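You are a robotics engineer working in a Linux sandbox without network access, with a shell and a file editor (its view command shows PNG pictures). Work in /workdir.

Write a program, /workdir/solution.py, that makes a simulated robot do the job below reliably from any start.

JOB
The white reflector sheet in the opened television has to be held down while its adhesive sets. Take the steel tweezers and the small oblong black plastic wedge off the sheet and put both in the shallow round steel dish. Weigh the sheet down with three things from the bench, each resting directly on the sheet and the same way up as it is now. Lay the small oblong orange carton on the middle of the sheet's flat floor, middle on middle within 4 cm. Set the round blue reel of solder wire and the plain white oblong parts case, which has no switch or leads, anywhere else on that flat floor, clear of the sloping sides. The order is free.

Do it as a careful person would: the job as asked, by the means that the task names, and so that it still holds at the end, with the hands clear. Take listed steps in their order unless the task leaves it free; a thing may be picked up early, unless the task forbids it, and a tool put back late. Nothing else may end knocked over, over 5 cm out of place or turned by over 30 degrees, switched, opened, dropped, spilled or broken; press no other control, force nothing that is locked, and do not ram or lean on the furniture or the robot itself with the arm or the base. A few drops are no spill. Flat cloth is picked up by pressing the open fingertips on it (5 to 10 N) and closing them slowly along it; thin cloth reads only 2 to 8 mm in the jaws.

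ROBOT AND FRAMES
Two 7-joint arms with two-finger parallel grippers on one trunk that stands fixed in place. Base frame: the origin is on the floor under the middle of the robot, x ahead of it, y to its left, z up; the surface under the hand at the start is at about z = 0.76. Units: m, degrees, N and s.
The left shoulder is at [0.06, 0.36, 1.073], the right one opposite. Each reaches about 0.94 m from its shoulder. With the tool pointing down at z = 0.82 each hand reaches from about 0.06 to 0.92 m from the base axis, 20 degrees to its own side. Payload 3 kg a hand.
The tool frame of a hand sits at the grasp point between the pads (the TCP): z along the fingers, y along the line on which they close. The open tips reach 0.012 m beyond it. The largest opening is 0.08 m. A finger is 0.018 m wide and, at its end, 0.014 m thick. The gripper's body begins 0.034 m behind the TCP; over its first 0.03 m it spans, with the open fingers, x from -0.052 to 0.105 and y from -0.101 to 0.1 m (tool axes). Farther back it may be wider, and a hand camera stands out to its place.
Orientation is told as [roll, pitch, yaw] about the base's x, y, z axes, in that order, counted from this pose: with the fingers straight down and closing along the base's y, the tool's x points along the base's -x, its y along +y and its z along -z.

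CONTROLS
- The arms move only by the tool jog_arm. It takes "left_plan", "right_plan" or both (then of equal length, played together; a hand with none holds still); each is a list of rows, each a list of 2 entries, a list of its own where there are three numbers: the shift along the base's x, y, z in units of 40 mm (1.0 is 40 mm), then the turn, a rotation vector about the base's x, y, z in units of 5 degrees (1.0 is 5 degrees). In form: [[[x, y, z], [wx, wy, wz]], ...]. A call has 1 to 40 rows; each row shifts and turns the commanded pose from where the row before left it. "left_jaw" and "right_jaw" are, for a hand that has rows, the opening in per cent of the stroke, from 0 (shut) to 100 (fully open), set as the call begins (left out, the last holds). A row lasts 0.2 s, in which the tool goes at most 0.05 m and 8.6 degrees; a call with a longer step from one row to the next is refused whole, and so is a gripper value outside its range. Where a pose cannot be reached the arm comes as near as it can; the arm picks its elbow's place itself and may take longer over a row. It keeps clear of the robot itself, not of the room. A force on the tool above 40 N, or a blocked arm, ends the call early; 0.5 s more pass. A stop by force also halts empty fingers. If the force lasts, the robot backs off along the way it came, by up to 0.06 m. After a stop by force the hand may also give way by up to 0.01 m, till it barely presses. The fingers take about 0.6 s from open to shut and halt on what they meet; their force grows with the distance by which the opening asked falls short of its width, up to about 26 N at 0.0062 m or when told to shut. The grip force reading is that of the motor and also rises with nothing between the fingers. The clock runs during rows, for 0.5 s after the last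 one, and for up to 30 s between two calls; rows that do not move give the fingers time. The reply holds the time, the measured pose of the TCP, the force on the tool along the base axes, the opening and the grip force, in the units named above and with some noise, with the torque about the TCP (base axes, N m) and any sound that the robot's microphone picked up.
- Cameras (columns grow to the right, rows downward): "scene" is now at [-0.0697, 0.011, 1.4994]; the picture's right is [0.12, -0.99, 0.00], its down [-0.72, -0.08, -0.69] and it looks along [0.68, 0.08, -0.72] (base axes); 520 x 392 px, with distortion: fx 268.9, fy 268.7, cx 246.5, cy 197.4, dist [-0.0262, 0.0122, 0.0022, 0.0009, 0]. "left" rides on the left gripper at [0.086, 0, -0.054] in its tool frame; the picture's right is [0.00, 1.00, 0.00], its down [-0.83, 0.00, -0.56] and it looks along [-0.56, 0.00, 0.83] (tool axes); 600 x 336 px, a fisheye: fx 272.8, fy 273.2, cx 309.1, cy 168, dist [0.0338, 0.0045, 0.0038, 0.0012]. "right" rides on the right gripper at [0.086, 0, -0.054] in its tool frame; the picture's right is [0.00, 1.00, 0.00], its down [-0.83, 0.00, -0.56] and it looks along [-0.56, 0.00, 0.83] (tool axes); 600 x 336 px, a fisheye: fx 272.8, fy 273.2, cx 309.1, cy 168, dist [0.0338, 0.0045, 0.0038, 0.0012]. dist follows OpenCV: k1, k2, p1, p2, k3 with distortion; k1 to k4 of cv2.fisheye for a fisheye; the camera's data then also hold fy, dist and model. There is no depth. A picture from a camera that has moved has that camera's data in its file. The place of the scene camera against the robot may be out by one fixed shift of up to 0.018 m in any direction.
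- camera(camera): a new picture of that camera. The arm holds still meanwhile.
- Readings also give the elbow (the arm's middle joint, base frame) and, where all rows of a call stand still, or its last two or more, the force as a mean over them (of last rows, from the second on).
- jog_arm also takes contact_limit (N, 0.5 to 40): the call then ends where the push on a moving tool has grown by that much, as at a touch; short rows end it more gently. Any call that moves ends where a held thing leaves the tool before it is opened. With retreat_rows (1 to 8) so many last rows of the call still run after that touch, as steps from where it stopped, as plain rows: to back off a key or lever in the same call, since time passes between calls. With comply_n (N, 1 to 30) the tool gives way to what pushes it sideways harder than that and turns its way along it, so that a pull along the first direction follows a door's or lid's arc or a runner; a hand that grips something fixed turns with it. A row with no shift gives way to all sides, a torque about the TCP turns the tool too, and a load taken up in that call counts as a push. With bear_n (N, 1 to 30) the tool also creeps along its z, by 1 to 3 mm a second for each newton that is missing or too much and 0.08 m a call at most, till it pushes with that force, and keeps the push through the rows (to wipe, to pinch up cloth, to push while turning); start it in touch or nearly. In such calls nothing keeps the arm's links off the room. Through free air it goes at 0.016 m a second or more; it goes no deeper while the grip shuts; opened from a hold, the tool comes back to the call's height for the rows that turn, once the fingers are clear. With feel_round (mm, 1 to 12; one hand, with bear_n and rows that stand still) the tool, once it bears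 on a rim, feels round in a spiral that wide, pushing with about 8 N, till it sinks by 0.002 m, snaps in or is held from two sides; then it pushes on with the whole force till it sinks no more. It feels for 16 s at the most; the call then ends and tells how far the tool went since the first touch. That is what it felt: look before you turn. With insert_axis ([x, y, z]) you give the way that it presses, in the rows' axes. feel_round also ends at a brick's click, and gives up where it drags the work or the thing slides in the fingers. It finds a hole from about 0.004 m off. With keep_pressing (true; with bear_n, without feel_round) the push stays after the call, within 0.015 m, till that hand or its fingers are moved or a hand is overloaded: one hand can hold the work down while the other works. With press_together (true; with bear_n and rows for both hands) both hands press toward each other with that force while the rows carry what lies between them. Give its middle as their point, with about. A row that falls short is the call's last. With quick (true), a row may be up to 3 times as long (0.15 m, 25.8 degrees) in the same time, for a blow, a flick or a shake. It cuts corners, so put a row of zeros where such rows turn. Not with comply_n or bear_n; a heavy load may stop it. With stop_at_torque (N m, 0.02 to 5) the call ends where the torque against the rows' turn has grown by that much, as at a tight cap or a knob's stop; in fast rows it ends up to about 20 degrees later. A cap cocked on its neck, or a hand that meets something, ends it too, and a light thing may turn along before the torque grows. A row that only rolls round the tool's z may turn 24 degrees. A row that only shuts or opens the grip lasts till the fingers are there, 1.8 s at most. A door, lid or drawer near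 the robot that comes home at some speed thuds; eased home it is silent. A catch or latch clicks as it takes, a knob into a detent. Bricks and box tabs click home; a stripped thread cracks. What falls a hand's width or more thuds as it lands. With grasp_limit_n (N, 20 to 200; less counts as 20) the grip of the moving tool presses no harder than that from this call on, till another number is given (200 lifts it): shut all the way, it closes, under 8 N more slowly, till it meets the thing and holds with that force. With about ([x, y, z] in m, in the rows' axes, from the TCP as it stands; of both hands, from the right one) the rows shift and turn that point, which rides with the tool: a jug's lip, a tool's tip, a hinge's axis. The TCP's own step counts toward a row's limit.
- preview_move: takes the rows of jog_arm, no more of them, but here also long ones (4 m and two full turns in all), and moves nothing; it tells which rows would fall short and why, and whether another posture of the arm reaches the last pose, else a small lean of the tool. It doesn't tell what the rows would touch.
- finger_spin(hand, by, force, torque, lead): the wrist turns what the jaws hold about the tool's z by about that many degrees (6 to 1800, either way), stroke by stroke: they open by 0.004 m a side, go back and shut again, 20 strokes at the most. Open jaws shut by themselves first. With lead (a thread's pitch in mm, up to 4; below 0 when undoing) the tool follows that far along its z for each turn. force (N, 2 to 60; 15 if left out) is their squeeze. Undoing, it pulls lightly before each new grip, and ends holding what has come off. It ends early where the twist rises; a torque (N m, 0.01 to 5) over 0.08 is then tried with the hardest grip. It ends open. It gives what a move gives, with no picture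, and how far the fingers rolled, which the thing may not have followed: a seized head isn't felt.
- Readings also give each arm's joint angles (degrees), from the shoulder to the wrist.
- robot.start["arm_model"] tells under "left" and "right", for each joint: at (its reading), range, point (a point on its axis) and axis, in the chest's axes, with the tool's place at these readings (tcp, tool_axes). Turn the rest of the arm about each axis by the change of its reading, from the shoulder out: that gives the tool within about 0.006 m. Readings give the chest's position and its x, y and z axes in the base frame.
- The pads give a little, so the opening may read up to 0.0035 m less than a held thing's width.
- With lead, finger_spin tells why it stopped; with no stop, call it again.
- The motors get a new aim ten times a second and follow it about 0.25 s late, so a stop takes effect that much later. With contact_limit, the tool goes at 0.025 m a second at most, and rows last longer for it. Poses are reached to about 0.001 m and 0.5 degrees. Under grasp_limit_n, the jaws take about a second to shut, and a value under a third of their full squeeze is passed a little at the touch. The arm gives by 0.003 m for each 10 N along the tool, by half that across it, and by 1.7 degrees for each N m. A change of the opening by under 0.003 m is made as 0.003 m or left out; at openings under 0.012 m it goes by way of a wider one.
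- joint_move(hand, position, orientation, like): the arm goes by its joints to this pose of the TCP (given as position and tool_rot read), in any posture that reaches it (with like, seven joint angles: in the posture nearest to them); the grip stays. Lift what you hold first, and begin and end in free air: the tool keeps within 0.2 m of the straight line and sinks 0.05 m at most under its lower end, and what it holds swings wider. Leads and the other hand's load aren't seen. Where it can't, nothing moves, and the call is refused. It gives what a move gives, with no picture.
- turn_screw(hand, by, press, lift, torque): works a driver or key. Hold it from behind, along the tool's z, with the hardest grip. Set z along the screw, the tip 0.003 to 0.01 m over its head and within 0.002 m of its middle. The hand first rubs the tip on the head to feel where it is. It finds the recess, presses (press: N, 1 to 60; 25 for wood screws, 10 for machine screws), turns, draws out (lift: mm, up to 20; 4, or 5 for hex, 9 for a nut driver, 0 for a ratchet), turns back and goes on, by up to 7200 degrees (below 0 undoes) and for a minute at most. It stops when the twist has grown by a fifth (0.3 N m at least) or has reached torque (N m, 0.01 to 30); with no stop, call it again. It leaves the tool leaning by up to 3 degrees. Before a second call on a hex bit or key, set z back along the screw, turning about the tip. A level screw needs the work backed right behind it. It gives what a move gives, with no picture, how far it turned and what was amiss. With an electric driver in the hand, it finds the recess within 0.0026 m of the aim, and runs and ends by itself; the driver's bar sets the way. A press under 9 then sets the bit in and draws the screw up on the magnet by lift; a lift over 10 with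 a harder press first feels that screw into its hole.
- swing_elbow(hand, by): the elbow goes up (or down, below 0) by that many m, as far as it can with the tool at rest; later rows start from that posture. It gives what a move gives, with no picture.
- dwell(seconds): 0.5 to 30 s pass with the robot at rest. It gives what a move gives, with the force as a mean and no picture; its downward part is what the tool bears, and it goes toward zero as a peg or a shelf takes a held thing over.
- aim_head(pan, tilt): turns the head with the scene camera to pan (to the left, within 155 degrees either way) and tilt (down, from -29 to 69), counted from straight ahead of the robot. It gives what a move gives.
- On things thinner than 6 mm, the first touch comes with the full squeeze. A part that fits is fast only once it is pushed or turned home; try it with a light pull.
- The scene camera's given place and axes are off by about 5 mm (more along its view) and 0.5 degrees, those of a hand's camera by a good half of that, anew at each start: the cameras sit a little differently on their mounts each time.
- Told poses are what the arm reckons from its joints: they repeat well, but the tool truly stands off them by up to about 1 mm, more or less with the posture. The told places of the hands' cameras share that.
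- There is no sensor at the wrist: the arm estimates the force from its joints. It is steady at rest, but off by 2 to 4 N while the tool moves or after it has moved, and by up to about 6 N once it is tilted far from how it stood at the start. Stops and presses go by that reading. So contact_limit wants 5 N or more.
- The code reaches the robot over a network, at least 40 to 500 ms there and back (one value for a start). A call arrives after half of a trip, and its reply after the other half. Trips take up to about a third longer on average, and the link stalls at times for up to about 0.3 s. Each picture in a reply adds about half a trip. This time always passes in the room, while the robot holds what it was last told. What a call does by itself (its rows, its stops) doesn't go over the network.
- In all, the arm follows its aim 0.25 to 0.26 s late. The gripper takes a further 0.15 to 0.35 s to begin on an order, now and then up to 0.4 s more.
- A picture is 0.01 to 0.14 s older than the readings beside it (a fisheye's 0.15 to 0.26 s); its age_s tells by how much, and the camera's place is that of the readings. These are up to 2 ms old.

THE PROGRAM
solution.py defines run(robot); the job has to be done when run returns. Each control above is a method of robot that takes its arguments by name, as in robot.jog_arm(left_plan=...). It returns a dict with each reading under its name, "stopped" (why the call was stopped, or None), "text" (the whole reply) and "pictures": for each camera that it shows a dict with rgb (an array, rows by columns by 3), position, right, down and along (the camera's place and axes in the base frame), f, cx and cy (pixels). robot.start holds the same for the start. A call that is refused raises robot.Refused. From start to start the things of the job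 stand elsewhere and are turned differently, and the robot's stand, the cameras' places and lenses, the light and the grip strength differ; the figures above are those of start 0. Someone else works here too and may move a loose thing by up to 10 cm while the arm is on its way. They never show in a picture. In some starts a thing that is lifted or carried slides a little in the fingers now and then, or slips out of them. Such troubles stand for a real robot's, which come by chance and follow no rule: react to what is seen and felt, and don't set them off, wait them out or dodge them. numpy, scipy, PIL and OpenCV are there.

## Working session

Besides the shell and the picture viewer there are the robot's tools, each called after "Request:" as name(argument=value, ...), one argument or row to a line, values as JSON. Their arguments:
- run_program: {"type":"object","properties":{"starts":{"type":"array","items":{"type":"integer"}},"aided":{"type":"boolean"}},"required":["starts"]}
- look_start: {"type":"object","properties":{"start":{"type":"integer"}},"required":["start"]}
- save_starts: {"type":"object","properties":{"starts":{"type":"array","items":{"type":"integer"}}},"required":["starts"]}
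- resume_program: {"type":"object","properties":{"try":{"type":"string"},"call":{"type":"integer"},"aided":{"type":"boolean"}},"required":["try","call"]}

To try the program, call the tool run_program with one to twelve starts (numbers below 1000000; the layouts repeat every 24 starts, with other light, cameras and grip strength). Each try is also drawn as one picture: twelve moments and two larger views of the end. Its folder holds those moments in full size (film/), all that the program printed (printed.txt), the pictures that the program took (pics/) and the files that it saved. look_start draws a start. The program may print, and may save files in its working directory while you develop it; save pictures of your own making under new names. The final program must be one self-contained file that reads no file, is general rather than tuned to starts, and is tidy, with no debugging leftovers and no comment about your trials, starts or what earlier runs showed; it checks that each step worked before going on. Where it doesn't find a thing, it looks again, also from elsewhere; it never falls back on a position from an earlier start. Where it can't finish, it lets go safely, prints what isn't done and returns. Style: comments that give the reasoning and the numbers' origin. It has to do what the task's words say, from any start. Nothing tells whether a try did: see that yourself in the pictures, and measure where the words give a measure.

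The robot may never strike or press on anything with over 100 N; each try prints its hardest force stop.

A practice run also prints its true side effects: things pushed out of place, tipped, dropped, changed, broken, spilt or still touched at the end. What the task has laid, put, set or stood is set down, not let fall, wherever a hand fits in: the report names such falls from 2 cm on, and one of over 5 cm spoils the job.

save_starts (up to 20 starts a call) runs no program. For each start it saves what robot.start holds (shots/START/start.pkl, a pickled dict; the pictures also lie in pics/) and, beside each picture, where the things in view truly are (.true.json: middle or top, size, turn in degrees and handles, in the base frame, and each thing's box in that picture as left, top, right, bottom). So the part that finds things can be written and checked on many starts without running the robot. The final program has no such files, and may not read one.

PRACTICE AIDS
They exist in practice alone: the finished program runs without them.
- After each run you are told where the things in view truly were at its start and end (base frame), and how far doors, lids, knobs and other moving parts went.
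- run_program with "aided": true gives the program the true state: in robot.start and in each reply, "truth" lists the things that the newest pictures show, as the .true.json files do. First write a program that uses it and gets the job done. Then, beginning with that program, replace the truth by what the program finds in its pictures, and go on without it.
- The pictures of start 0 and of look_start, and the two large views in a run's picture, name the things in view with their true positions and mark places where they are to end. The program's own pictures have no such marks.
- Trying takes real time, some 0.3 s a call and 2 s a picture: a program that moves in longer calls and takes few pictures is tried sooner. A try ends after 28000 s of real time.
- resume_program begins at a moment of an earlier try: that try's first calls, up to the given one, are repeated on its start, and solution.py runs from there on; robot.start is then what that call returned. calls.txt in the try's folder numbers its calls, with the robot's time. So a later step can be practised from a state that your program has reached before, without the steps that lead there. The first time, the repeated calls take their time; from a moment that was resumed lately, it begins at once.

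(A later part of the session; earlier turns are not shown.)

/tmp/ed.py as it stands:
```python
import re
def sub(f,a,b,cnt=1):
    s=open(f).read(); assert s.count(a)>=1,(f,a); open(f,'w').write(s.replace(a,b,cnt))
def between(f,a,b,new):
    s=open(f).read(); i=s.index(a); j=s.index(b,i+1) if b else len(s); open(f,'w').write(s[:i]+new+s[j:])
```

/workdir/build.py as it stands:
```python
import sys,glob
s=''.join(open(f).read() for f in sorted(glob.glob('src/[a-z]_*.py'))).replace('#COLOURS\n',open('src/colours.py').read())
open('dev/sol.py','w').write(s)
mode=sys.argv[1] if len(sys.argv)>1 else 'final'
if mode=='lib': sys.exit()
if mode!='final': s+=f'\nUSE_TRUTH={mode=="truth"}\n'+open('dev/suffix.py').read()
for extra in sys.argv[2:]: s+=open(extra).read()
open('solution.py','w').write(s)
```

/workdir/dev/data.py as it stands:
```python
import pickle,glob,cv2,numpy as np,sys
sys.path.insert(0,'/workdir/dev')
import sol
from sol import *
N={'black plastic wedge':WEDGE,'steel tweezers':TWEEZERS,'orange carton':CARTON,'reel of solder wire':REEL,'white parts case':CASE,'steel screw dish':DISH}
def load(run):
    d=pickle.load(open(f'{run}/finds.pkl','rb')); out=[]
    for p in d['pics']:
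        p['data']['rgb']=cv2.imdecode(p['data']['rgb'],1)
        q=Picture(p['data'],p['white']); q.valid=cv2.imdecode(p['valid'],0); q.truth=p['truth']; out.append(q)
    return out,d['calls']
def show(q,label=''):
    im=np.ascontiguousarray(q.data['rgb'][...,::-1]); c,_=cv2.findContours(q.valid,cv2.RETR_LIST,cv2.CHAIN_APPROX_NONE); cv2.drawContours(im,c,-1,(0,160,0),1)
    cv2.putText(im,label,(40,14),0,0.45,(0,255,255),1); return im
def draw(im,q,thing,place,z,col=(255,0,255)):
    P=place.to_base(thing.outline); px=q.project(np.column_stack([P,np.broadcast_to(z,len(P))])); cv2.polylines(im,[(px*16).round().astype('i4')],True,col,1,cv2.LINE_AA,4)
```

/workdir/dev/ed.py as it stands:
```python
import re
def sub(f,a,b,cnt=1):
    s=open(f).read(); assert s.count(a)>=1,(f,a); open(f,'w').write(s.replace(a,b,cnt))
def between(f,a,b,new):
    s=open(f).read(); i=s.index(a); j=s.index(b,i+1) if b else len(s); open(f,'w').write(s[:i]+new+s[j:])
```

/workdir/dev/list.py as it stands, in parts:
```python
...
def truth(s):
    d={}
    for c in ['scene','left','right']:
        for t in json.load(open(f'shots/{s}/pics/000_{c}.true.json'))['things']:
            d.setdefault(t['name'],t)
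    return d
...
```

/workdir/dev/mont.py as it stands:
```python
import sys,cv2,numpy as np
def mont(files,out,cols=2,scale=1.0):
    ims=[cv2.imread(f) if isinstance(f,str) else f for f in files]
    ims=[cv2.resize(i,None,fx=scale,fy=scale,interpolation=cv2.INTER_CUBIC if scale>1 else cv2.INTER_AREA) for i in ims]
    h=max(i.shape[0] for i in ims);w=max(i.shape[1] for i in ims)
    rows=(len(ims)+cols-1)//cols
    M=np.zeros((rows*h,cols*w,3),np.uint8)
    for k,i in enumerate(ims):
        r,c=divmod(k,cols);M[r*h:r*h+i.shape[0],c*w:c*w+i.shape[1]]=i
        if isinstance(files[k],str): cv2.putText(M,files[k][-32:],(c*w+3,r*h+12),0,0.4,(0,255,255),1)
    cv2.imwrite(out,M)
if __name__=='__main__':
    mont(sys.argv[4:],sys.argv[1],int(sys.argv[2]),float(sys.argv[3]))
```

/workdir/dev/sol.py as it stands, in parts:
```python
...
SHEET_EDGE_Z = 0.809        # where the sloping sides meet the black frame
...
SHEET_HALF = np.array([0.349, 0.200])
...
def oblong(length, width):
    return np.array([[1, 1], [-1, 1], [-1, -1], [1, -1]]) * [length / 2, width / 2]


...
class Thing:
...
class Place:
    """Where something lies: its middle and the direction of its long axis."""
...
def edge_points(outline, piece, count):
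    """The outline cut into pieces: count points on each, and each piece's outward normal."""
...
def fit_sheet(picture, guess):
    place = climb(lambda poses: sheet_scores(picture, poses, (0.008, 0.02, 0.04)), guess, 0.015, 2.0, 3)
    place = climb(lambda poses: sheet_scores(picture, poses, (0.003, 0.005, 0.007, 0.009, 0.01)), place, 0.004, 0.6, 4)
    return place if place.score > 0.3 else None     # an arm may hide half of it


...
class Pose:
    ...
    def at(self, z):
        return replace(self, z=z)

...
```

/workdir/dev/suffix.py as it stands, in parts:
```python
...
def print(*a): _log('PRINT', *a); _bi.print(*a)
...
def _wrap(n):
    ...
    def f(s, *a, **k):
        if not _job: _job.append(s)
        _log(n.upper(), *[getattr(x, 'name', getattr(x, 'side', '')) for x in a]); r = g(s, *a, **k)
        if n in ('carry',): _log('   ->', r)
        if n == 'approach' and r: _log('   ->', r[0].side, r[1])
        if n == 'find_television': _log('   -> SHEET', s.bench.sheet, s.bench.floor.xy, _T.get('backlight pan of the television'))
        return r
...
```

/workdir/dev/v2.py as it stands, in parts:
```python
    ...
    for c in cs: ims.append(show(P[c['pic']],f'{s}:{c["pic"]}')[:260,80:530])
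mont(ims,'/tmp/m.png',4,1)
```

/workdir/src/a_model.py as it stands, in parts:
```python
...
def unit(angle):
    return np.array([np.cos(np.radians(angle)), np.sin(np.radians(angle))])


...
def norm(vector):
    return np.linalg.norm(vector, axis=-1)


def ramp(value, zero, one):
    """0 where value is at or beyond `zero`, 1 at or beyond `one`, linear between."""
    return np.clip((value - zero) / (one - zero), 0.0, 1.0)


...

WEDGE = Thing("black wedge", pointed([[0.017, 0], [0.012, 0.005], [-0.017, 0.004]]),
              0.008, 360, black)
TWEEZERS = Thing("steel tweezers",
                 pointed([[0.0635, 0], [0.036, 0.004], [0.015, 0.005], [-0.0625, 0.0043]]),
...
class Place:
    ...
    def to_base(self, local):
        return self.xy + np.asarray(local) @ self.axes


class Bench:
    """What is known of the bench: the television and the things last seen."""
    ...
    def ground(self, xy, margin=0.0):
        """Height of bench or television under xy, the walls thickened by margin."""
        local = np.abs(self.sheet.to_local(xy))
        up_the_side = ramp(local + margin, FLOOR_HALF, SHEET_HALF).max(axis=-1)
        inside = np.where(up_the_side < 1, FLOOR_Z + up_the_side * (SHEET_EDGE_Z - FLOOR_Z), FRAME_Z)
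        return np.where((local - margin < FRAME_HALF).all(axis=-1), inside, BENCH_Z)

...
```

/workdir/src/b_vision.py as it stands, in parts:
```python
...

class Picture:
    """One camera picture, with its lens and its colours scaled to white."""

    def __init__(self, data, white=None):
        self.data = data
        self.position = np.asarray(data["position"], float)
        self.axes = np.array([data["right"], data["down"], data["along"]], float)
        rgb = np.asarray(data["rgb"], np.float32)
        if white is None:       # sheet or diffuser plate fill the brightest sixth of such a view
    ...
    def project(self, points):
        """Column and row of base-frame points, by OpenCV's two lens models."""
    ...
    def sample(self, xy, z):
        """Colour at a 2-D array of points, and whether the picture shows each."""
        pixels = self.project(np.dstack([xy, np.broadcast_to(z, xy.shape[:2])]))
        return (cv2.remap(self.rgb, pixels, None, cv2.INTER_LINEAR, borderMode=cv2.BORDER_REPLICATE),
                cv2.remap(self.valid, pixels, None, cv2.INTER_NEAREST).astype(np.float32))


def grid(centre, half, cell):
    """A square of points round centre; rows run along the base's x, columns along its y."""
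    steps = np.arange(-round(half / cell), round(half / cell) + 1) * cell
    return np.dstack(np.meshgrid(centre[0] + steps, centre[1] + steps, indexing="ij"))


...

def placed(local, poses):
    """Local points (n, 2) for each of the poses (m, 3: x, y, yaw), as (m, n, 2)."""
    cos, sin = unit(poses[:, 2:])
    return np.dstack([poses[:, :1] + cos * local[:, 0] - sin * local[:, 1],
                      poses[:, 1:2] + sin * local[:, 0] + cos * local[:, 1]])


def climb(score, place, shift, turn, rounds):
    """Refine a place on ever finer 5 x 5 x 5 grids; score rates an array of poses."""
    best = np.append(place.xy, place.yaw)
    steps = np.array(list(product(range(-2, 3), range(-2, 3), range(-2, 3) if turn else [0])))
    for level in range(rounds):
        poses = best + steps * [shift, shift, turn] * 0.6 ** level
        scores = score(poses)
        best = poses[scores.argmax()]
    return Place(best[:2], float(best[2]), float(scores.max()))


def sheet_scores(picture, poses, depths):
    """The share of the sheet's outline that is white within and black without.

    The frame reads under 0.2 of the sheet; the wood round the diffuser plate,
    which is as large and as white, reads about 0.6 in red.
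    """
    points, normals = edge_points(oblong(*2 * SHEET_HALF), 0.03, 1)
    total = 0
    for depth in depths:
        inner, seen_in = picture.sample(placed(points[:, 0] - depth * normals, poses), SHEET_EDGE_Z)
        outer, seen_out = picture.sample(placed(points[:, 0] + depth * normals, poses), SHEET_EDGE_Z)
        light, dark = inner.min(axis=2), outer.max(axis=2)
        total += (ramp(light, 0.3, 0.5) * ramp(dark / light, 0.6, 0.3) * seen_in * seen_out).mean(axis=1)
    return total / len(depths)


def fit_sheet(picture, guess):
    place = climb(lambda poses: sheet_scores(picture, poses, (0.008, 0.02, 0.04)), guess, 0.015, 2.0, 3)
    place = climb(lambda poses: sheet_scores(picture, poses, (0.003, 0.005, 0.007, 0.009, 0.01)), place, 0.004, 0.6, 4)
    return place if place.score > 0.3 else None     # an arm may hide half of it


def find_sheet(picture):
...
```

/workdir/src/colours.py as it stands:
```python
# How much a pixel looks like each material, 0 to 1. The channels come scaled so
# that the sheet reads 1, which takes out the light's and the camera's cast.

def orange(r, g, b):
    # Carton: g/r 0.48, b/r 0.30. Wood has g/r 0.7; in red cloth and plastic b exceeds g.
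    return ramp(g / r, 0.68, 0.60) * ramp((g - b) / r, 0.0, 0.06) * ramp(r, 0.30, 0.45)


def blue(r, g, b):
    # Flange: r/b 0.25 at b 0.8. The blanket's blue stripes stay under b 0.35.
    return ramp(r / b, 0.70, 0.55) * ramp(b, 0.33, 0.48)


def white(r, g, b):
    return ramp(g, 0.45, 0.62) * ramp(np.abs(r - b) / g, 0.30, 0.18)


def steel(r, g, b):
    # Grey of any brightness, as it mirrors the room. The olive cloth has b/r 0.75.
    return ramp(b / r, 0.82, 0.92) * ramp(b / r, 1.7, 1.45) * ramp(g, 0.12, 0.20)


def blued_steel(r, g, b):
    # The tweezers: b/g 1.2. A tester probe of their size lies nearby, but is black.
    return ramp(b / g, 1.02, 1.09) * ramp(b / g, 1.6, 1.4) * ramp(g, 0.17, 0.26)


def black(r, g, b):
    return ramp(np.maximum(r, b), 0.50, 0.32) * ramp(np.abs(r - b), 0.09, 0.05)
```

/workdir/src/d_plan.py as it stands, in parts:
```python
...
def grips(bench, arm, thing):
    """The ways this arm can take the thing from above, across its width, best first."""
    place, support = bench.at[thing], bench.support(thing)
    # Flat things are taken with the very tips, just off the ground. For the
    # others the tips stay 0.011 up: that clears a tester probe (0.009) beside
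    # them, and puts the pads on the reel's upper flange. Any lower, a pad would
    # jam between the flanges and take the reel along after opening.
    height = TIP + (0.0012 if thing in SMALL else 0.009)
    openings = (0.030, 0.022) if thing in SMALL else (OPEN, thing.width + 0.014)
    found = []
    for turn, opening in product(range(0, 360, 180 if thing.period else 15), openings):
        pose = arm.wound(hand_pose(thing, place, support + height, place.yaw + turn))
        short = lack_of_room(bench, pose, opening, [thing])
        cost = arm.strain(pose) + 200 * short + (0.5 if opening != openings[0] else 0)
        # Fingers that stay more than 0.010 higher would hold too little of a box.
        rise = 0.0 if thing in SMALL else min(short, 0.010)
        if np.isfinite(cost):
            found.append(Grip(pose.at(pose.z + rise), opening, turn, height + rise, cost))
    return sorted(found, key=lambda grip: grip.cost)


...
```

```bash
cd /workdir
sed -i 's/else 0.009)/else 0.011)/' src/d_plan.py; python3 build.py lib; cat > dev/t_sheet.py <<'E'
from data import *
from mont import mont
ims=[]
for run in sorted(glob.glob('runs/*')):
    try: P,C=load(run); raw=pickle.load(open(run+'/finds.pkl','rb'))['pics']
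    except FileNotFoundError: continue
    for q,r in zip(P,raw):
        if 'guess' not in r: continue
        t=np.array(q.truth['backlight pan of the television']['top'][:2])+[.005,0]
        f=fit_sheet(q,Place(*r['guess']))
        print(run,'guess',((r['guess'][0]-t)*1000).round(),f and (((f.xy-t)*1000).round(),round(f.yaw,1),round(f.score,2)))
        im=show(q,run); S=Thing('',edge_points(oblong(*2*SHEET_HALF),.02,1)[0][:,0],0,0,0)
        draw(im,q,S,Place(t,90),SHEET_EDGE_Z,(0,0,255))
        if f: draw(im,q,S,f,SHEET_EDGE_Z,(255,255,0))
        ims.append(im)
mont(ims[:6],'/tmp/m.png',3,1)
E
python3 dev/t_sheet.py
```

```text
runs/008_start0 guess [-4.  2.] (array([-6., -1.]), 90.0, 0.54)
runs/008_start11 guess [-1.  8.] (array([14., 13.]), 90.5, 0.37)
runs/008_start12 guess [-9. -5.] (array([6., 4.]), 89.9, 0.43)
runs/008_start15 guess [-9.  8.] (array([ 8., -6.]), 90.0, 0.53)
runs/008_start3 guess [-3.  6.] (array([-0., -1.]), 90.3, 0.52)
runs/008_start7 guess [-6. -6.] (array([-2.,  0.]), 89.9, 0.68)
```

View /tmp/m.png

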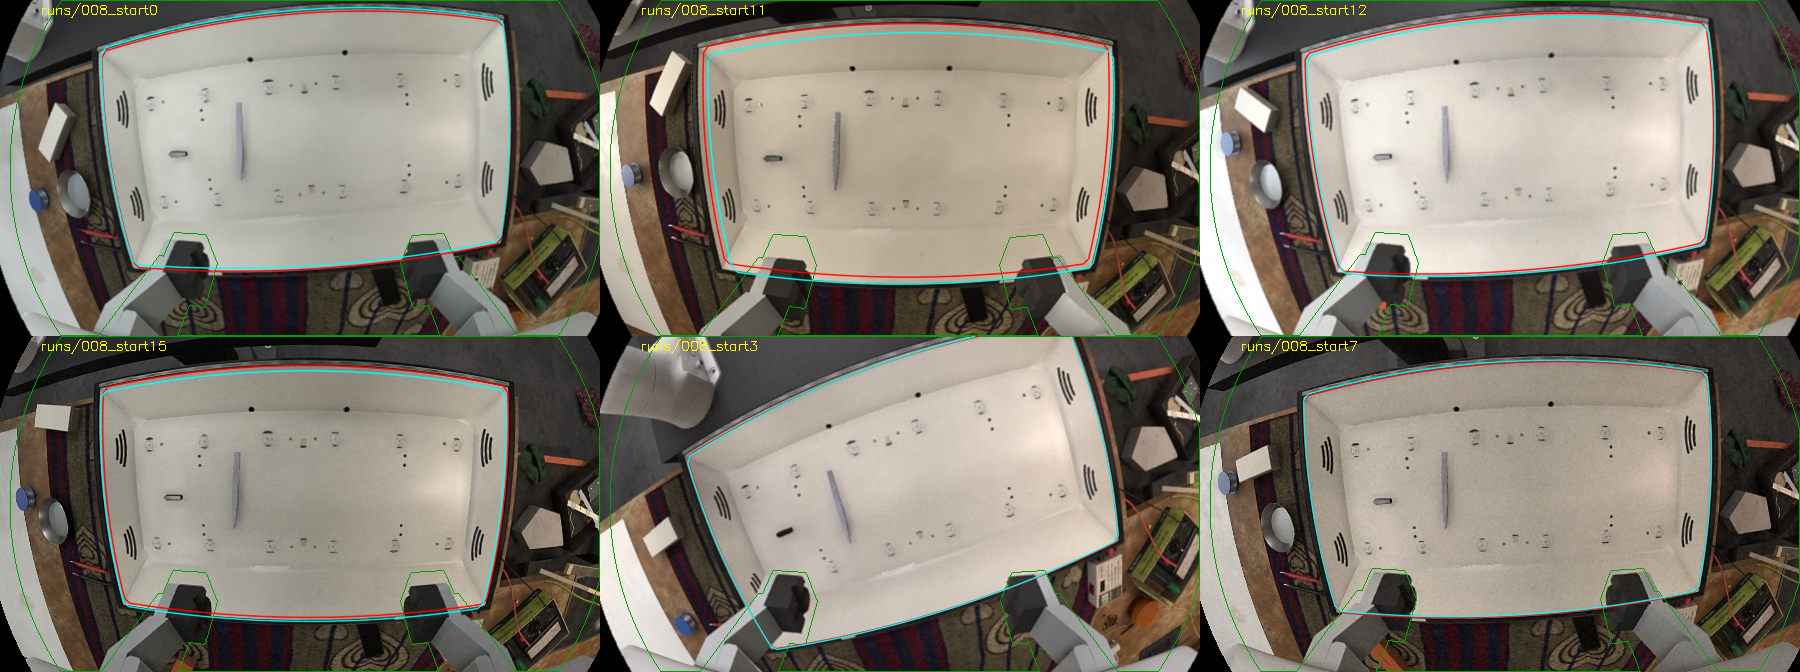

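```bash
cd /workdir && cat > dev/v2.py <<'E'
from data import *
from mont import mont
ims=[]
for run in ('008_start0','008_start3','008_start11','008_start12','007_start2'):
    P,C=load('runs/'+run)
    for n in ('case','tweezers'):
        cs=[c for c in C if n in c['thing'] and c['radius']<=0.05][:2]
        for c in cs: ims.append(show(P[c['pic']],f'{run}:{c["pic"]}')[:290,130:490])
mont(ims,'/tmp/m.png',4,1)
E
python3 dev/v2.py
```

```text
(no output)
```

View /tmp/m.png

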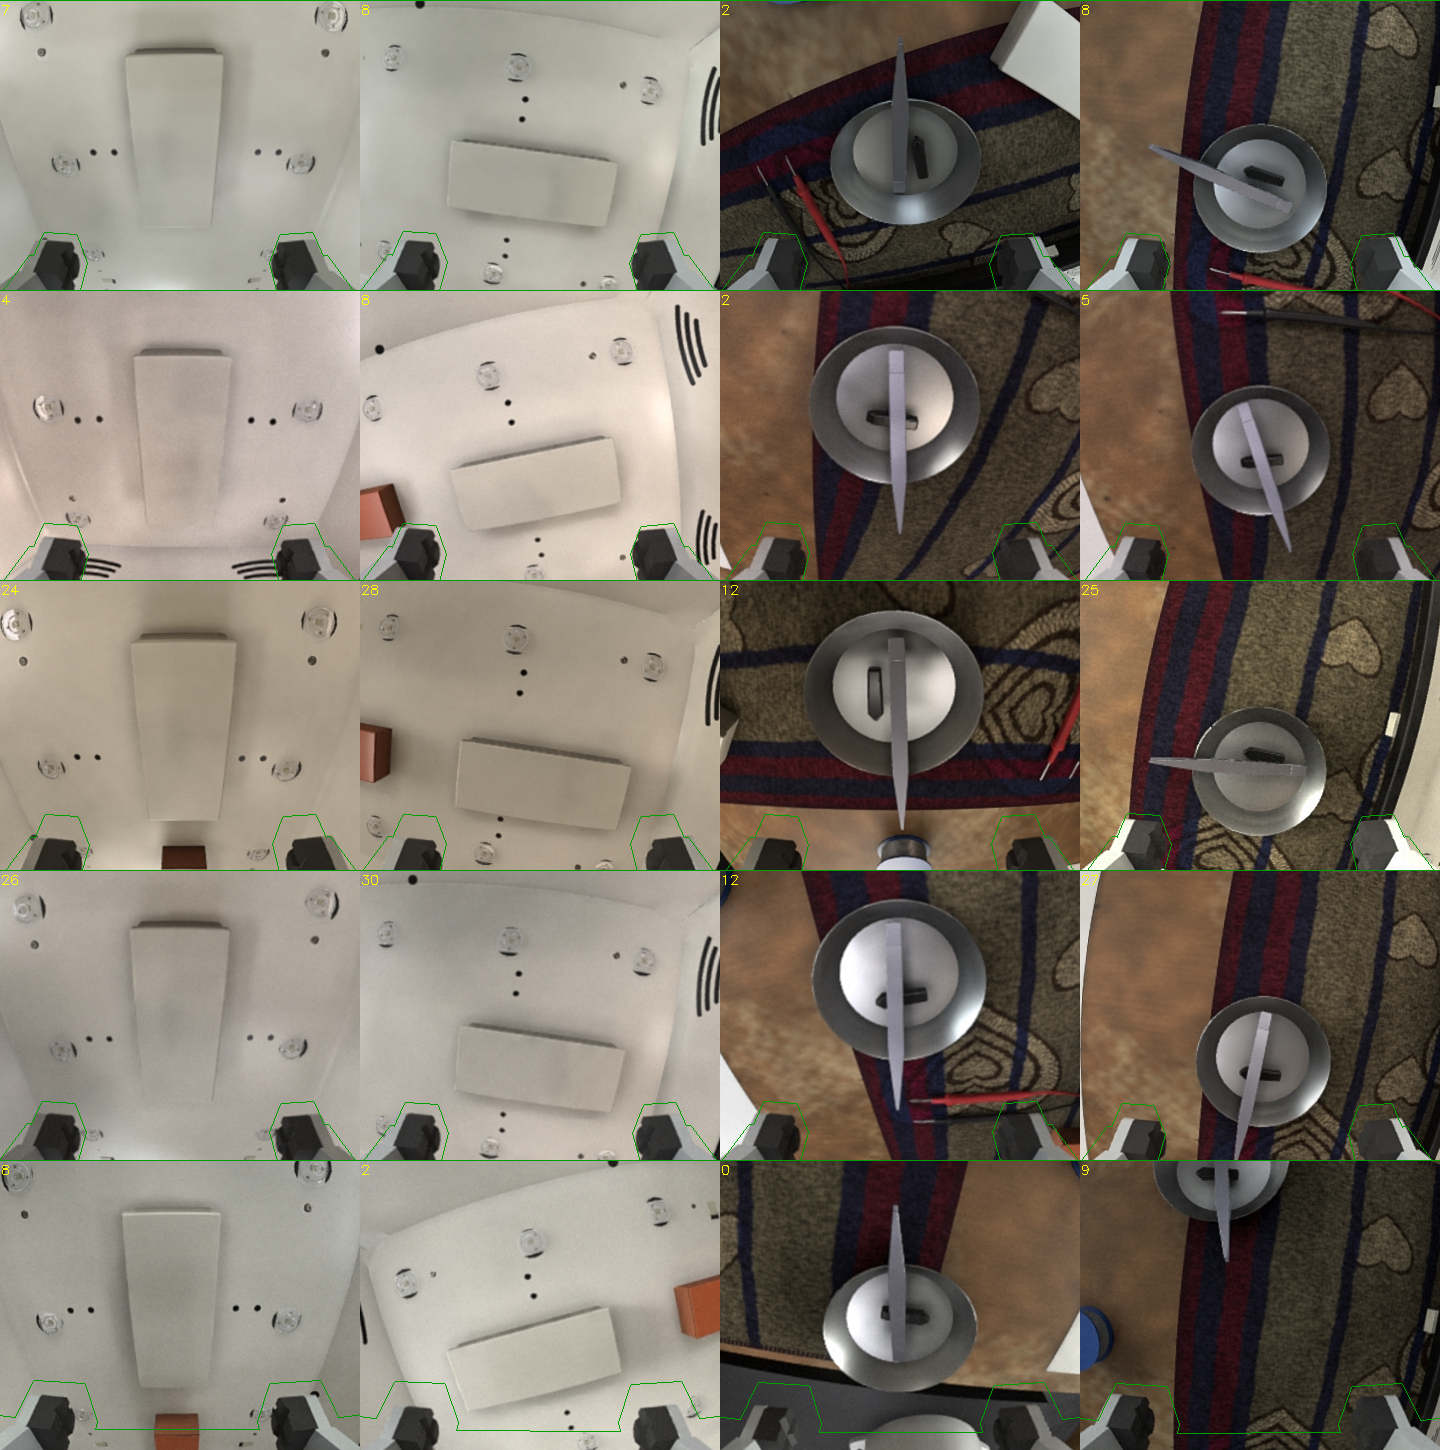

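```bash
cd /workdir && cat > /tmp/e4.py <<'E'
import sys; sys.path.insert(0,'dev')
from ed import *
between('src/b_vision.py','def placed',None,'''def placed(local, poses):
    """Local points (n, 2) for each of the poses (m, 4: x, y, yaw, scale), as (m, n, 2)."""
    cos, sin = unit(poses[:, 2:3]) * poses[:, 3:]
    return np.dstack([poses[:, :1] + cos * local[:, 0] - sin * local[:, 1],
                      poses[:, 1:2] + sin * local[:, 0] + cos * local[:, 1]])


def climb(score, place, shift, turn, rounds):
    """Refine a place on ever finer grids; score rates an array of poses.

    The size is refined too, by up to 7 %: a camera that sits a few millimetres
    off along its view shows everything a little too large or too small.
    """
    best = np.append(place.xy, [place.yaw, 1.0])
    steps = np.array(list(product(range(-2, 3), range(-2, 3), range(-1, 2) if turn else [0], range(-1, 2))))
    for level in range(rounds):
        poses = best + steps * [shift, shift, turn, 0.03] * 0.6 ** level
        scores = score(poses)
        best = poses[scores.argmax()]
    place = Place(best[:2], float(best[2]), float(scores.max()))
    place.scale = best[3] #DEV
    return place


def sheet_scores(picture, poses, depths):
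    """The share of the sheet's outline that is white within and black without.

    The frame reads under 0.2 of the sheet; the wood round the diffuser plate,
    which is as large and as white, reads about 0.6 in red.
    """
    points, normals = edge_points(oblong(*2 * SHEET_HALF), 0.03, 1)
    total = 0
    for depth in depths:
        inner, seen_in = picture.sample(placed(points[:, 0] - depth * normals, poses), SHEET_EDGE_Z)
        outer, seen_out = picture.sample(placed(points[:, 0] + depth * normals, poses), SHEET_EDGE_Z)
        light, dark = inner.min(axis=2), outer.max(axis=2)
        total += (ramp(light, 0.3, 0.5) * ramp(dark / light, 0.6, 0.3) * seen_in * seen_out).mean(axis=1)
    return total / len(depths)


def fit_sheet(picture, guess):
    place = climb(lambda poses: sheet_scores(picture, poses, (0.008, 0.02, 0.04)), guess, 0.015, 3.5, 3)
    place = climb(lambda poses: sheet_scores(picture, poses, (0.003, 0.006, 0.01)), place, 0.004, 0.8, 4)
    return place if place.score > 0.35 else None    # an arm may hide half of it


def find_sheet(picture):
    """Try the sheet everywhere on the bench, then refine the best few."""
    poses = np.array(list(product(np.arange(0.25, 0.9, 0.03), np.arange(-0.7, 0.7, 0.03), range(0, 180, 10), [1])))
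    scores = np.concatenate([sheet_scores(picture, part, (0.025,)) for part in np.array_split(poses, 10)])
    fits = [fit_sheet(picture, Place(pose[:2], pose[2])) for pose in poses[np.argsort(-scores)[:6]]]
    return max(filter(None, fits), key=lambda place: place.score, default=None)


def likely_places(picture, thing, xy, radius, ground, count=5):
    """The best few places for the thing's top, from a picture rectified at its height.

    An edge counts by its direction rather than its strength, since that of the
    white case on the white sheet is a step of only 3 %. Doubling the angle
    makes opposite steps agree, and lets cloth and wood grain cancel out.
    """
    points = grid(xy, radius + thing.length / 2, 0.001)
    rgb, seen = picture.sample(points, ground(points) + thing.height)
    rgb = cv2.GaussianBlur(rgb, (0, 0), 1.0)
    dx, dy = np.gradient(np.log(rgb + DARK), axis=(0, 1))
    weight = seen / ((dx * dx + dy * dy).sum(axis=2) + 0.012 ** 2)
    layers = [(dx * dx - dy * dy).sum(axis=2) * weight, (2 * dx * dy).sum(axis=2) * weight,
              thing.colour(*np.moveaxis(rgb, 2, 0)) * seen]
    *edges, colour = [cv2.GaussianBlur(layer, (0, 0), 1.2)[::2, ::2].astype(np.float32) for layer in layers]
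    points = points[::2, ::2]
    rim, normals = edge_points(thing.outline, 0.001, 1)
    reach = int(thing.length / 0.004) + 4
    best, best_yaw = np.zeros(colour.shape), np.zeros(colour.shape)
    for yaw in range(0, 180, 6) if thing.period else [0]:
        frame = Place(np.zeros(2), yaw)
        cells = (frame.to_base(rim[:, 0]) / 0.002).round().astype(np.int32) + reach
        nx, ny = frame.to_base(normals).T
        kernels = np.zeros((3, 2 * reach + 1, 2 * reach + 1), np.float32)
        np.add.at(kernels[0], tuple(cells.T), (nx * nx - ny * ny) / len(rim))
        np.add.at(kernels[1], tuple(cells.T), 2 * nx * ny / len(rim))
        cv2.fillPoly(kernels[2], [cells[:, ::-1]], 1.0)
        score = (sum(cv2.filter2D(layer, -1, kernel) for layer, kernel in zip(edges, kernels))
                 * cv2.filter2D(colour, -1, kernels[2] / kernels[2].sum()))
        best_yaw[score > best] = yaw
        best = np.maximum(best, score)
    best[norm(points - xy) > radius] = 0
    places = []
    while len(places) < count and best.max() > 0.08:
        peak = np.unravel_index(best.argmax(), best.shape)
        places.append(Place(points[peak], best_yaw[peak], best[peak]))
        cv2.circle(best, (int(peak[1]), int(peak[0])), reach // 2, 0, -1)
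    return places


def outline_scores(picture, thing, poses, ground):
    """How sharply an even surface ends all along the thing's outline, 0 to 1.

    On each piece, the step across the outline is set against the step just
    inside it. Texture, soft shadows and noise give about the same for both.
    """
    points, normals = edge_points(thing.outline, 0.013, 5)
    middle = poses[:, :2].mean(axis=0)
    pixel = norm(np.append(middle, ground(middle) + thing.height) - picture.position) / picture.data["f"]
    depths = np.array([-3, -1, 1]) * max(1.2 * pixel, 0.0009)
    xy = placed((points + depths[:, None, None, None] * normals[:, None]).reshape(-1, 2), poses)
    rgb, seen = picture.sample(xy, ground(xy) + thing.height)
    deep, inner, outer = np.log(rgb.reshape(len(poses), 3, -1, 5, 3).mean(axis=3) + DARK).swapaxes(0, 1)
    step, clutter = norm(outer - inner), norm(inner - deep) + 0.015
    pieces = np.maximum(step - clutter, 0) / (step + clutter)
    return (np.sqrt(pieces) * seen.reshape(len(poses), 3, -1, 5).min(axis=(1, 3))).mean(axis=1)


def fit_thing(picture, thing, guess, ground):
    """Refine a likely place. Its score then stands for both outline and colour."""
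    turn = 0.25 / thing.length if thing.period else 0     # moves the ends by 0.002
    place = climb(lambda poses: outline_scores(picture, thing, poses, ground), guess, 0.0012, turn, 5)
    rim = edge_points(thing.outline, 0.005, 1)[0][:, 0]
    inside = place.to_base([0.25 * rim, 0.5 * rim, 0.75 * rim])
    rgb, _ = picture.sample(inside, ground(inside) + thing.height)
    place.dev = (guess.score, place.score, thing.colour(*np.moveaxis(rgb, 2, 0)).mean(), np.median(rgb.reshape(-1,3),axis=0)) #DEV
    place.score *= float(ramp(thing.colour(*np.moveaxis(rgb, 2, 0)).mean(), 0.1, 0.7))
    return place


def find_thing(picture, thing, xy, radius, ground):
    """Where the picture shows the thing within radius of xy, or None."""
    fits = [fit_thing(picture, thing, replace(guess, yaw=guess.yaw + flip), ground)
            for guess in likely_places(picture, thing, xy, radius, ground)
            for flip in ((0, 180) if thing.period == 360 else (0,))]
    return max((place for place in fits if place.score > 0.45), key=lambda place: place.score, default=None)
''')
sub('src/b_vision.py','class Picture:','''DARK = 0.08                 # added before taking logarithms, or black would be all noise


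class Picture:''')
between('src/a_model.py','WEDGE = Thing','TWEEZERS = Thing','WEDGE = Thing("black wedge", oblong(0.032, 0.009), 0.008, 180, black)\n')
E
python3 /tmp/e4.py; python3 build.py lib
cat > dev/t_find.py <<'E'
# t_find.py things(comma initials or all) runs...
import time,os
os.environ['OMP_NUM_THREADS']='1'; os.environ['OPENBLAS_NUM_THREADS']='1'
from data import *
from multiprocessing import Pool
cv2.setNumThreads(1)
LIM={'008_start0':16,'008_start7':15,'008_start15':15,'008_start12':31}
def job(a):
    run,names=a; P,C=load('runs/'+run); out=[]
    for c in C:
        if c['pic']>=LIM.get(run,999) or not any(n in c['thing'] for n in names): continue
        q=P[c['pic']]; th=N[c['thing']]; b=Bench(Place(*c['sheet']))
        pl=c['plane']; g=b.ground if pl is None else (lambda p:pl[0]+p@np.array([pl[1]-pl[0],pl[2]-pl[0]]))
        t0=time.process_time()
        fits=[fit_thing(q,th,replace(gs,yaw=gs.yaw+f),g) for gs in likely_places(q,th,c['xy'],c['radius'],g) for f in ((0,180) if th.period==360 else (0,))]
        t=q.truth.get(c['thing']); vis=0
        if t and t['t']==max(v['t'] for v in q.truth.values()) and norm(np.array(t['centre'][:2])-c['xy'])<c['radius']:
            vis=q.sample(Place(np.array(t['centre'][:2]),t['yaw']).to_base(edge_points(th.outline,.01,1)[0]),t['centre'][2]+th.height/2)[1].mean()
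        out.append(dict(run=run,c=c,t=t,vis=vis,dt=time.process_time()-t0,cam=q.position,axes=q.axes,fits=[dict(xy=f.xy,yaw=f.yaw,s=f.score,scale=f.scale,dev=f.dev) for f in fits]))
    return out
if __name__=='__main__':
    names=sys.argv[1].split(',') if sys.argv[1]!='all' else ['wedge','tweezers','carton','reel','case','dish']
    runs=sys.argv[2:] or open('dev/runs.txt').read().split()
    R=sum(Pool(2).map(job,[(r,names) for r in runs],1),[])
    for n in names: pickle.dump([r for r in R if n in r['c']['thing']],open(f'/tmp/ev_{n}.pkl','wb'))
E
cat > dev/r_find.py <<'E'
from data import *
from mont import mont
np.set_printoptions(precision=2,suppress=True,linewidth=200)
names=sys.argv[1].split(',') if sys.argv[1]!='all' else ['wedge','tweezers','carton','reel','case','dish']
K=int(sys.argv[2]) if len(sys.argv)>2 else 3
ims=[]; cache={}
def crop(r,f,lab):
    if r['run'] not in cache: cache.clear(); cache[r['run']]=load('runs/'+r['run'])[0]
    q=cache[r['run']][r['c']['pic']]; th=N[r['c']['thing']]; im=np.ascontiguousarray(q.data['rgb'][...,::-1]); b=Bench(Place(*r['c']['sheet']))
    xy=f['xy'] if f else np.array(r['t']['centre'][:2]); pl=r['c']['plane']; g=b.ground if pl is None else (lambda p:pl[0]+p@np.array([pl[1]-pl[0],pl[2]-pl[0]]))
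    z=float(g(xy))+th.height; c=q.project(np.append(xy,z)); w=max(th.length*1.6,.08)/norm(np.append(xy,z)-q.position)*273; k=200/w
    o=cv2.warpAffine(im,np.array([[k,0,100-k*c[0]],[0,k,100-k*c[1]]]),(200,200),flags=cv2.INTER_CUBIC)
    if f:
        Pp=Place(xy,f['yaw']).to_base(th.outline*f['scale']); px=(q.project(np.column_stack([Pp,g(Pp)+th.height]))-c)*k+100
        for p in px: cv2.circle(o,tuple(p.round().astype(int).tolist()),1,(255,0,255),-1)
    cv2.putText(o,lab,(2,12),0,.42,(0,255,0),1); ims.append(o)
for n in names:
    R=pickle.load(open(f'/tmp/ev_{n}.pkl','rb')); T=[];F=[]
    for r in R:
        ok=lambda f:r['t'] and norm(f['xy']-r['t']['centre'][:2])<(.03 if r['c']['radius']>.3 else .016)
        tf=max((f for f in r['fits'] if ok(f)),key=lambda f:f['s'],default=None); ff=max((f for f in r['fits'] if not ok(f)),key=lambda f:f['s'],default=None)
        if r['vis']>.95 and r['t']['centre'][2]<.8 and norm(r['cam']-r['t']['centre'])<.45: T.append((tf['s'] if tf else 0,r,tf))
        if ff and not (tf and tf['s']>ff['s'] and norm(tf['xy']-ff['xy'])<.08): F.append((ff['s'],r,ff))
    T.sort(key=lambda x:x[0]); F.sort(key=lambda x:-x[0])
    print(n,len(T),'true pct',np.percentile([x[0] for x in T],[0,5,25,50]),'false',np.percentile([x[0] for x in F] or [0],[50,90,100]),'time %.1f'%max(r['dt'] for r in R))
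    for tag,L in (('T',T),('F',F)):
        for s,r,f in L[:K]:
            print('  ',tag,r['run'],r['c']['pic'],'%.2f'%s,f and f"{np.array(f['dev'][:3])} {f['dev'][3]}"); crop(r,f,f"{tag} {n} {s:.2f}")
        for _ in range(K-len(L[:K])): ims.append(np.zeros((200,200,3),'u1'))
if ims: mont(ims,'/tmp/m.png',2*K if K<5 else K,1)
E
echo "007_start2 007_start11 008_start0 008_start3 008_start7 008_start11 008_start12 008_start15 011_start1 011_start2 011_start5 011_start6" > dev/runs.txt
python3 dev/t_sheet.py; time python3 dev/t_find.py all; python3 dev/r_find.py all 4
```

```text
runs/008_start0 guess [-4.  2.] (array([-4., -3.]), 90.2, 0.73)
runs/008_start11 guess [-1.  8.] (array([ 4., -1.]), 90.1, 0.7)
runs/008_start12 guess [-9. -5.] (array([-2., -2.]), 89.8, 0.69)
runs/008_start15 guess [-9.  8.] (array([ 4., -4.]), 89.9, 0.7)
runs/008_start3 guess [-3.  6.] (array([-4., -1.]), 89.7, 0.64)
runs/008_start7 guess [-6. -6.] (array([-2.,  1.]), 89.8, 0.7)
wedge 51 true pct [0.   0.   0.   0.75] false [0.85 0.91 0.94] time 1.1
   T 007_start2 1 0.00 None
   T 007_start2 19 0.00 None
   T 007_start2 27 0.00 None
   T 007_start2 35 0.00 None
   F 008_start0 3 0.94 [0.62 0.94 1.  ] [0.26 0.26 0.27]
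   F 008_start3 1 0.94 [0.6  0.94 0.89] [0.07 0.06 0.06]
   F 007_start11 1 0.94 [0.62 0.94 0.94] [0.06 0.06 0.05]
   F 008_start11 3 0.92 [0.66 0.92 1.  ] [0.08 0.07 0.07]
tweezers 38 true pct [0.   0.49 0.69 0.8 ] false [0.4  0.71 0.81] time 2.3
   T 008_start0 12 0.00 None
   T 008_start3 10 0.41 [0.15 0.76 0.42] [0.37 0.36 0.38]
   T 007_start11 46 0.50 [0.21 0.84 0.46] [0.49 0.46 0.49]
   T 008_start11 25 0.50 [0.22 0.75 0.5 ] [0.46 0.44 0.47]
   F 007_start2 0 0.81 [0.47 0.82 0.7 ] [0.25 0.25 0.27]
   F 008_start3 1 0.74 [0.43 0.79 0.66] [0.56 0.6  0.64]
   F 008_start0 1 0.68 [0.37 0.83 0.59] [0.28 0.29 0.31]
   F 007_start11 1 0.64 [0.32 0.83 0.56] [0.32 0.33 0.35]
carton 58 true pct [0.   0.   0.59 0.79] false [0.49 0.67 0.71] time 1.7
   T 011_start2 7 0.00 None
   T 011_start2 8 0.00 None
   T 011_start5 7 0.00 None
   T 011_start5 8 0.00 None
   F 008_start11 17 0.71 [0.5  0.71 0.95] [0.81 0.43 0.29]
   F 007_start11 17 0.68 [0.72 0.68 1.  ] [0.77 0.39 0.24]
   F 008_start12 21 0.66 [0.21 0.66 0.8 ] [0.63 0.32 0.21]
   F 008_start12 17 0.63 [0.2  0.63 0.74] [0.63 0.32 0.2 ]
reel 56 true pct [0.66 0.86 0.89 0.9 ] false [0. 0. 0.] time 0.4
   T 008_start12 14 0.66 [0.38 0.92 0.53] [0.46 0.54 0.73]
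   T 008_start15 14 0.81 [0.45 0.9  0.64] [0.19 0.25 0.42]
   T 008_start15 3 0.85 [0.82 0.85 1.  ] [0.32 0.42 0.68]
   T 008_start11 3 0.86 [0.84 0.86 1.  ] [0.24 0.37 0.66]
case 42 true pct [0.13 0.6  0.85 0.93] false [0.55 0.74 0.81] time 1.9
   T 011_start6 6 0.13 [0.1  0.13 1.  ] [1. 1. 1.]
   T 008_start11 23 0.50 [0.24 0.5  1.  ] [0.82 0.82 0.81]
   T 011_start1 6 0.59 [0.56 0.59 1.  ] [0.89 0.88 0.87]
   T 008_start3 24 0.67 [0.46 0.67 1.  ] [0.76 0.73 0.69]
   F 008_start3 2 0.81 [0.6  0.81 0.96] [0.76 0.69 0.65]
   F 008_start3 3 0.76 [0.49 0.76 1.  ] [0.8  0.78 0.75]
   F 008_start11 1 0.75 [0.54 0.75 1.  ] [0.8  0.79 0.77]
   F 007_start11 0 0.75 [0.53 0.75 1.  ] [0.8  0.79 0.77]
dish 48 true pct [0.43 0.56 0.81 0.84] false [0.4  0.46 0.51] time 0.6
   T 007_start11 9 0.43 [0.5  0.43 0.98] [0.45 0.46 0.51]
   T 008_start11 11 0.43 [0.54 0.43 0.98] [0.45 0.46 0.5 ]
   T 007_start11 10 0.52 [0.59 0.52 0.99] [0.48 0.49 0.53]
   T 008_start11 12 0.64 [0.59 0.64 0.99] [0.57 0.59 0.64]
   F 008_start7 1 0.51 [0.28 0.51 1.  ] [0.35 0.36 0.38]
   F 008_start3 1 0.49 [0.31 0.49 0.83] [0.81 0.76 0.73]
   F 008_start12 3 0.46 [0.2  0.46 0.89] [0.77 0.75 0.7 ]
   F 008_start0 3 0.46 [0.26 0.46 0.98] [0.88 0.86 0.82]
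real	2m52.520s
user	5m21.948s
sys	0m5.951s
```

View /tmp/m.png

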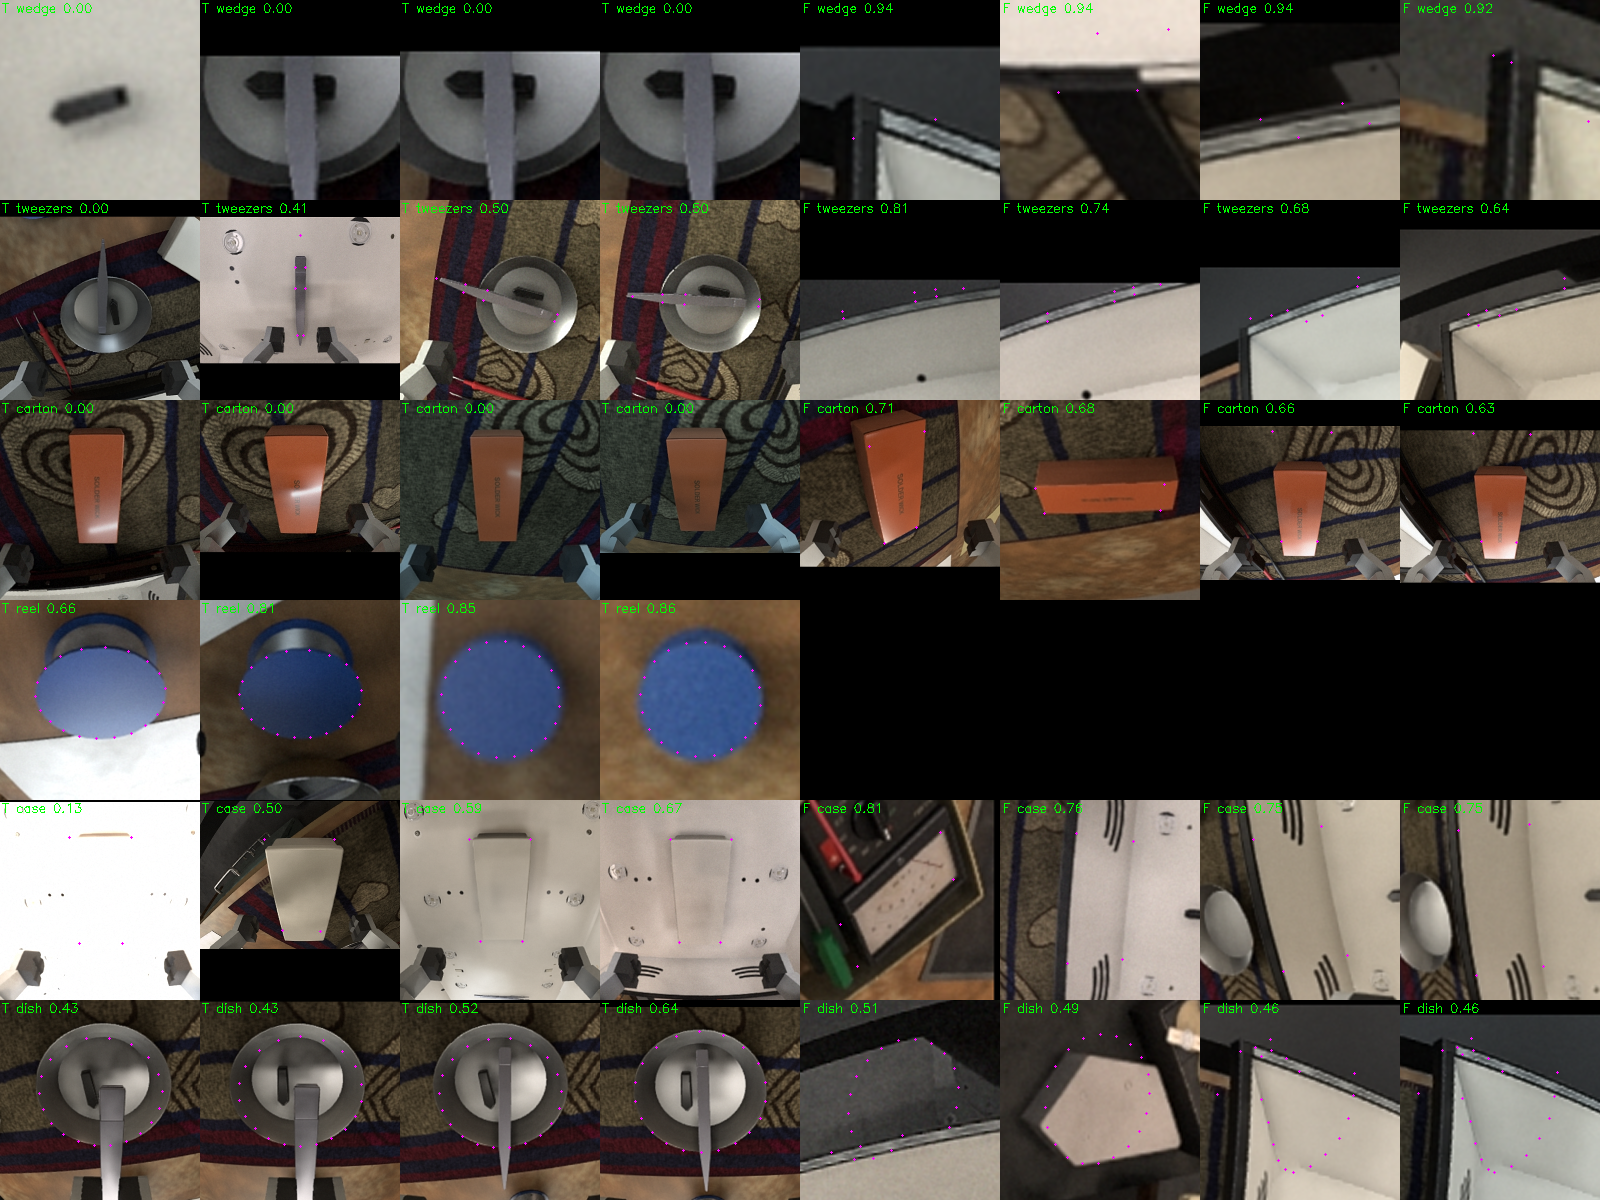

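```bash
cd /workdir && cat > dev/v2.py <<'E'
from data import *
from mont import mont
ims=[]
for run,n in (('011_start6',16),('011_start5',16),('008_start11',32)):
    P,C=load('runs/'+run)
    for i,q in enumerate(P[:n]):
        im=cv2.resize(q.data['rgb'][...,::-1],None,fx=.37,fy=.37,interpolation=cv2.INTER_AREA)
        cv2.putText(im,'%d f%.0f t%.0f'%(i,q.data['f'],max(v['t'] for v in q.truth.values())),(10,12),0,.42,(0,0,255),1); ims.append(im)
print({k:v for k,v in q.data.items() if k!='rgb'})
mont(ims,'/tmp/m.png',8,1)
E
python3 dev/v2.py
```

```text
{'position': array([0.4002, 0.5363, 0.9853]), 'right': array([-0.1723,  0.985 , -0.0101]), 'down': array([0.9684, 0.1712, 0.1815]), 'along': array([ 0.1805,  0.0215, -0.9834]), 'f': 272.8, 'cx': 309.1, 'cy': 168.0, 'fy': 273.2, 'dist': array([0.0338, 0.0045, 0.0038, 0.0012]), 'model': 'fisheye', 'age_s': 0.18}
```

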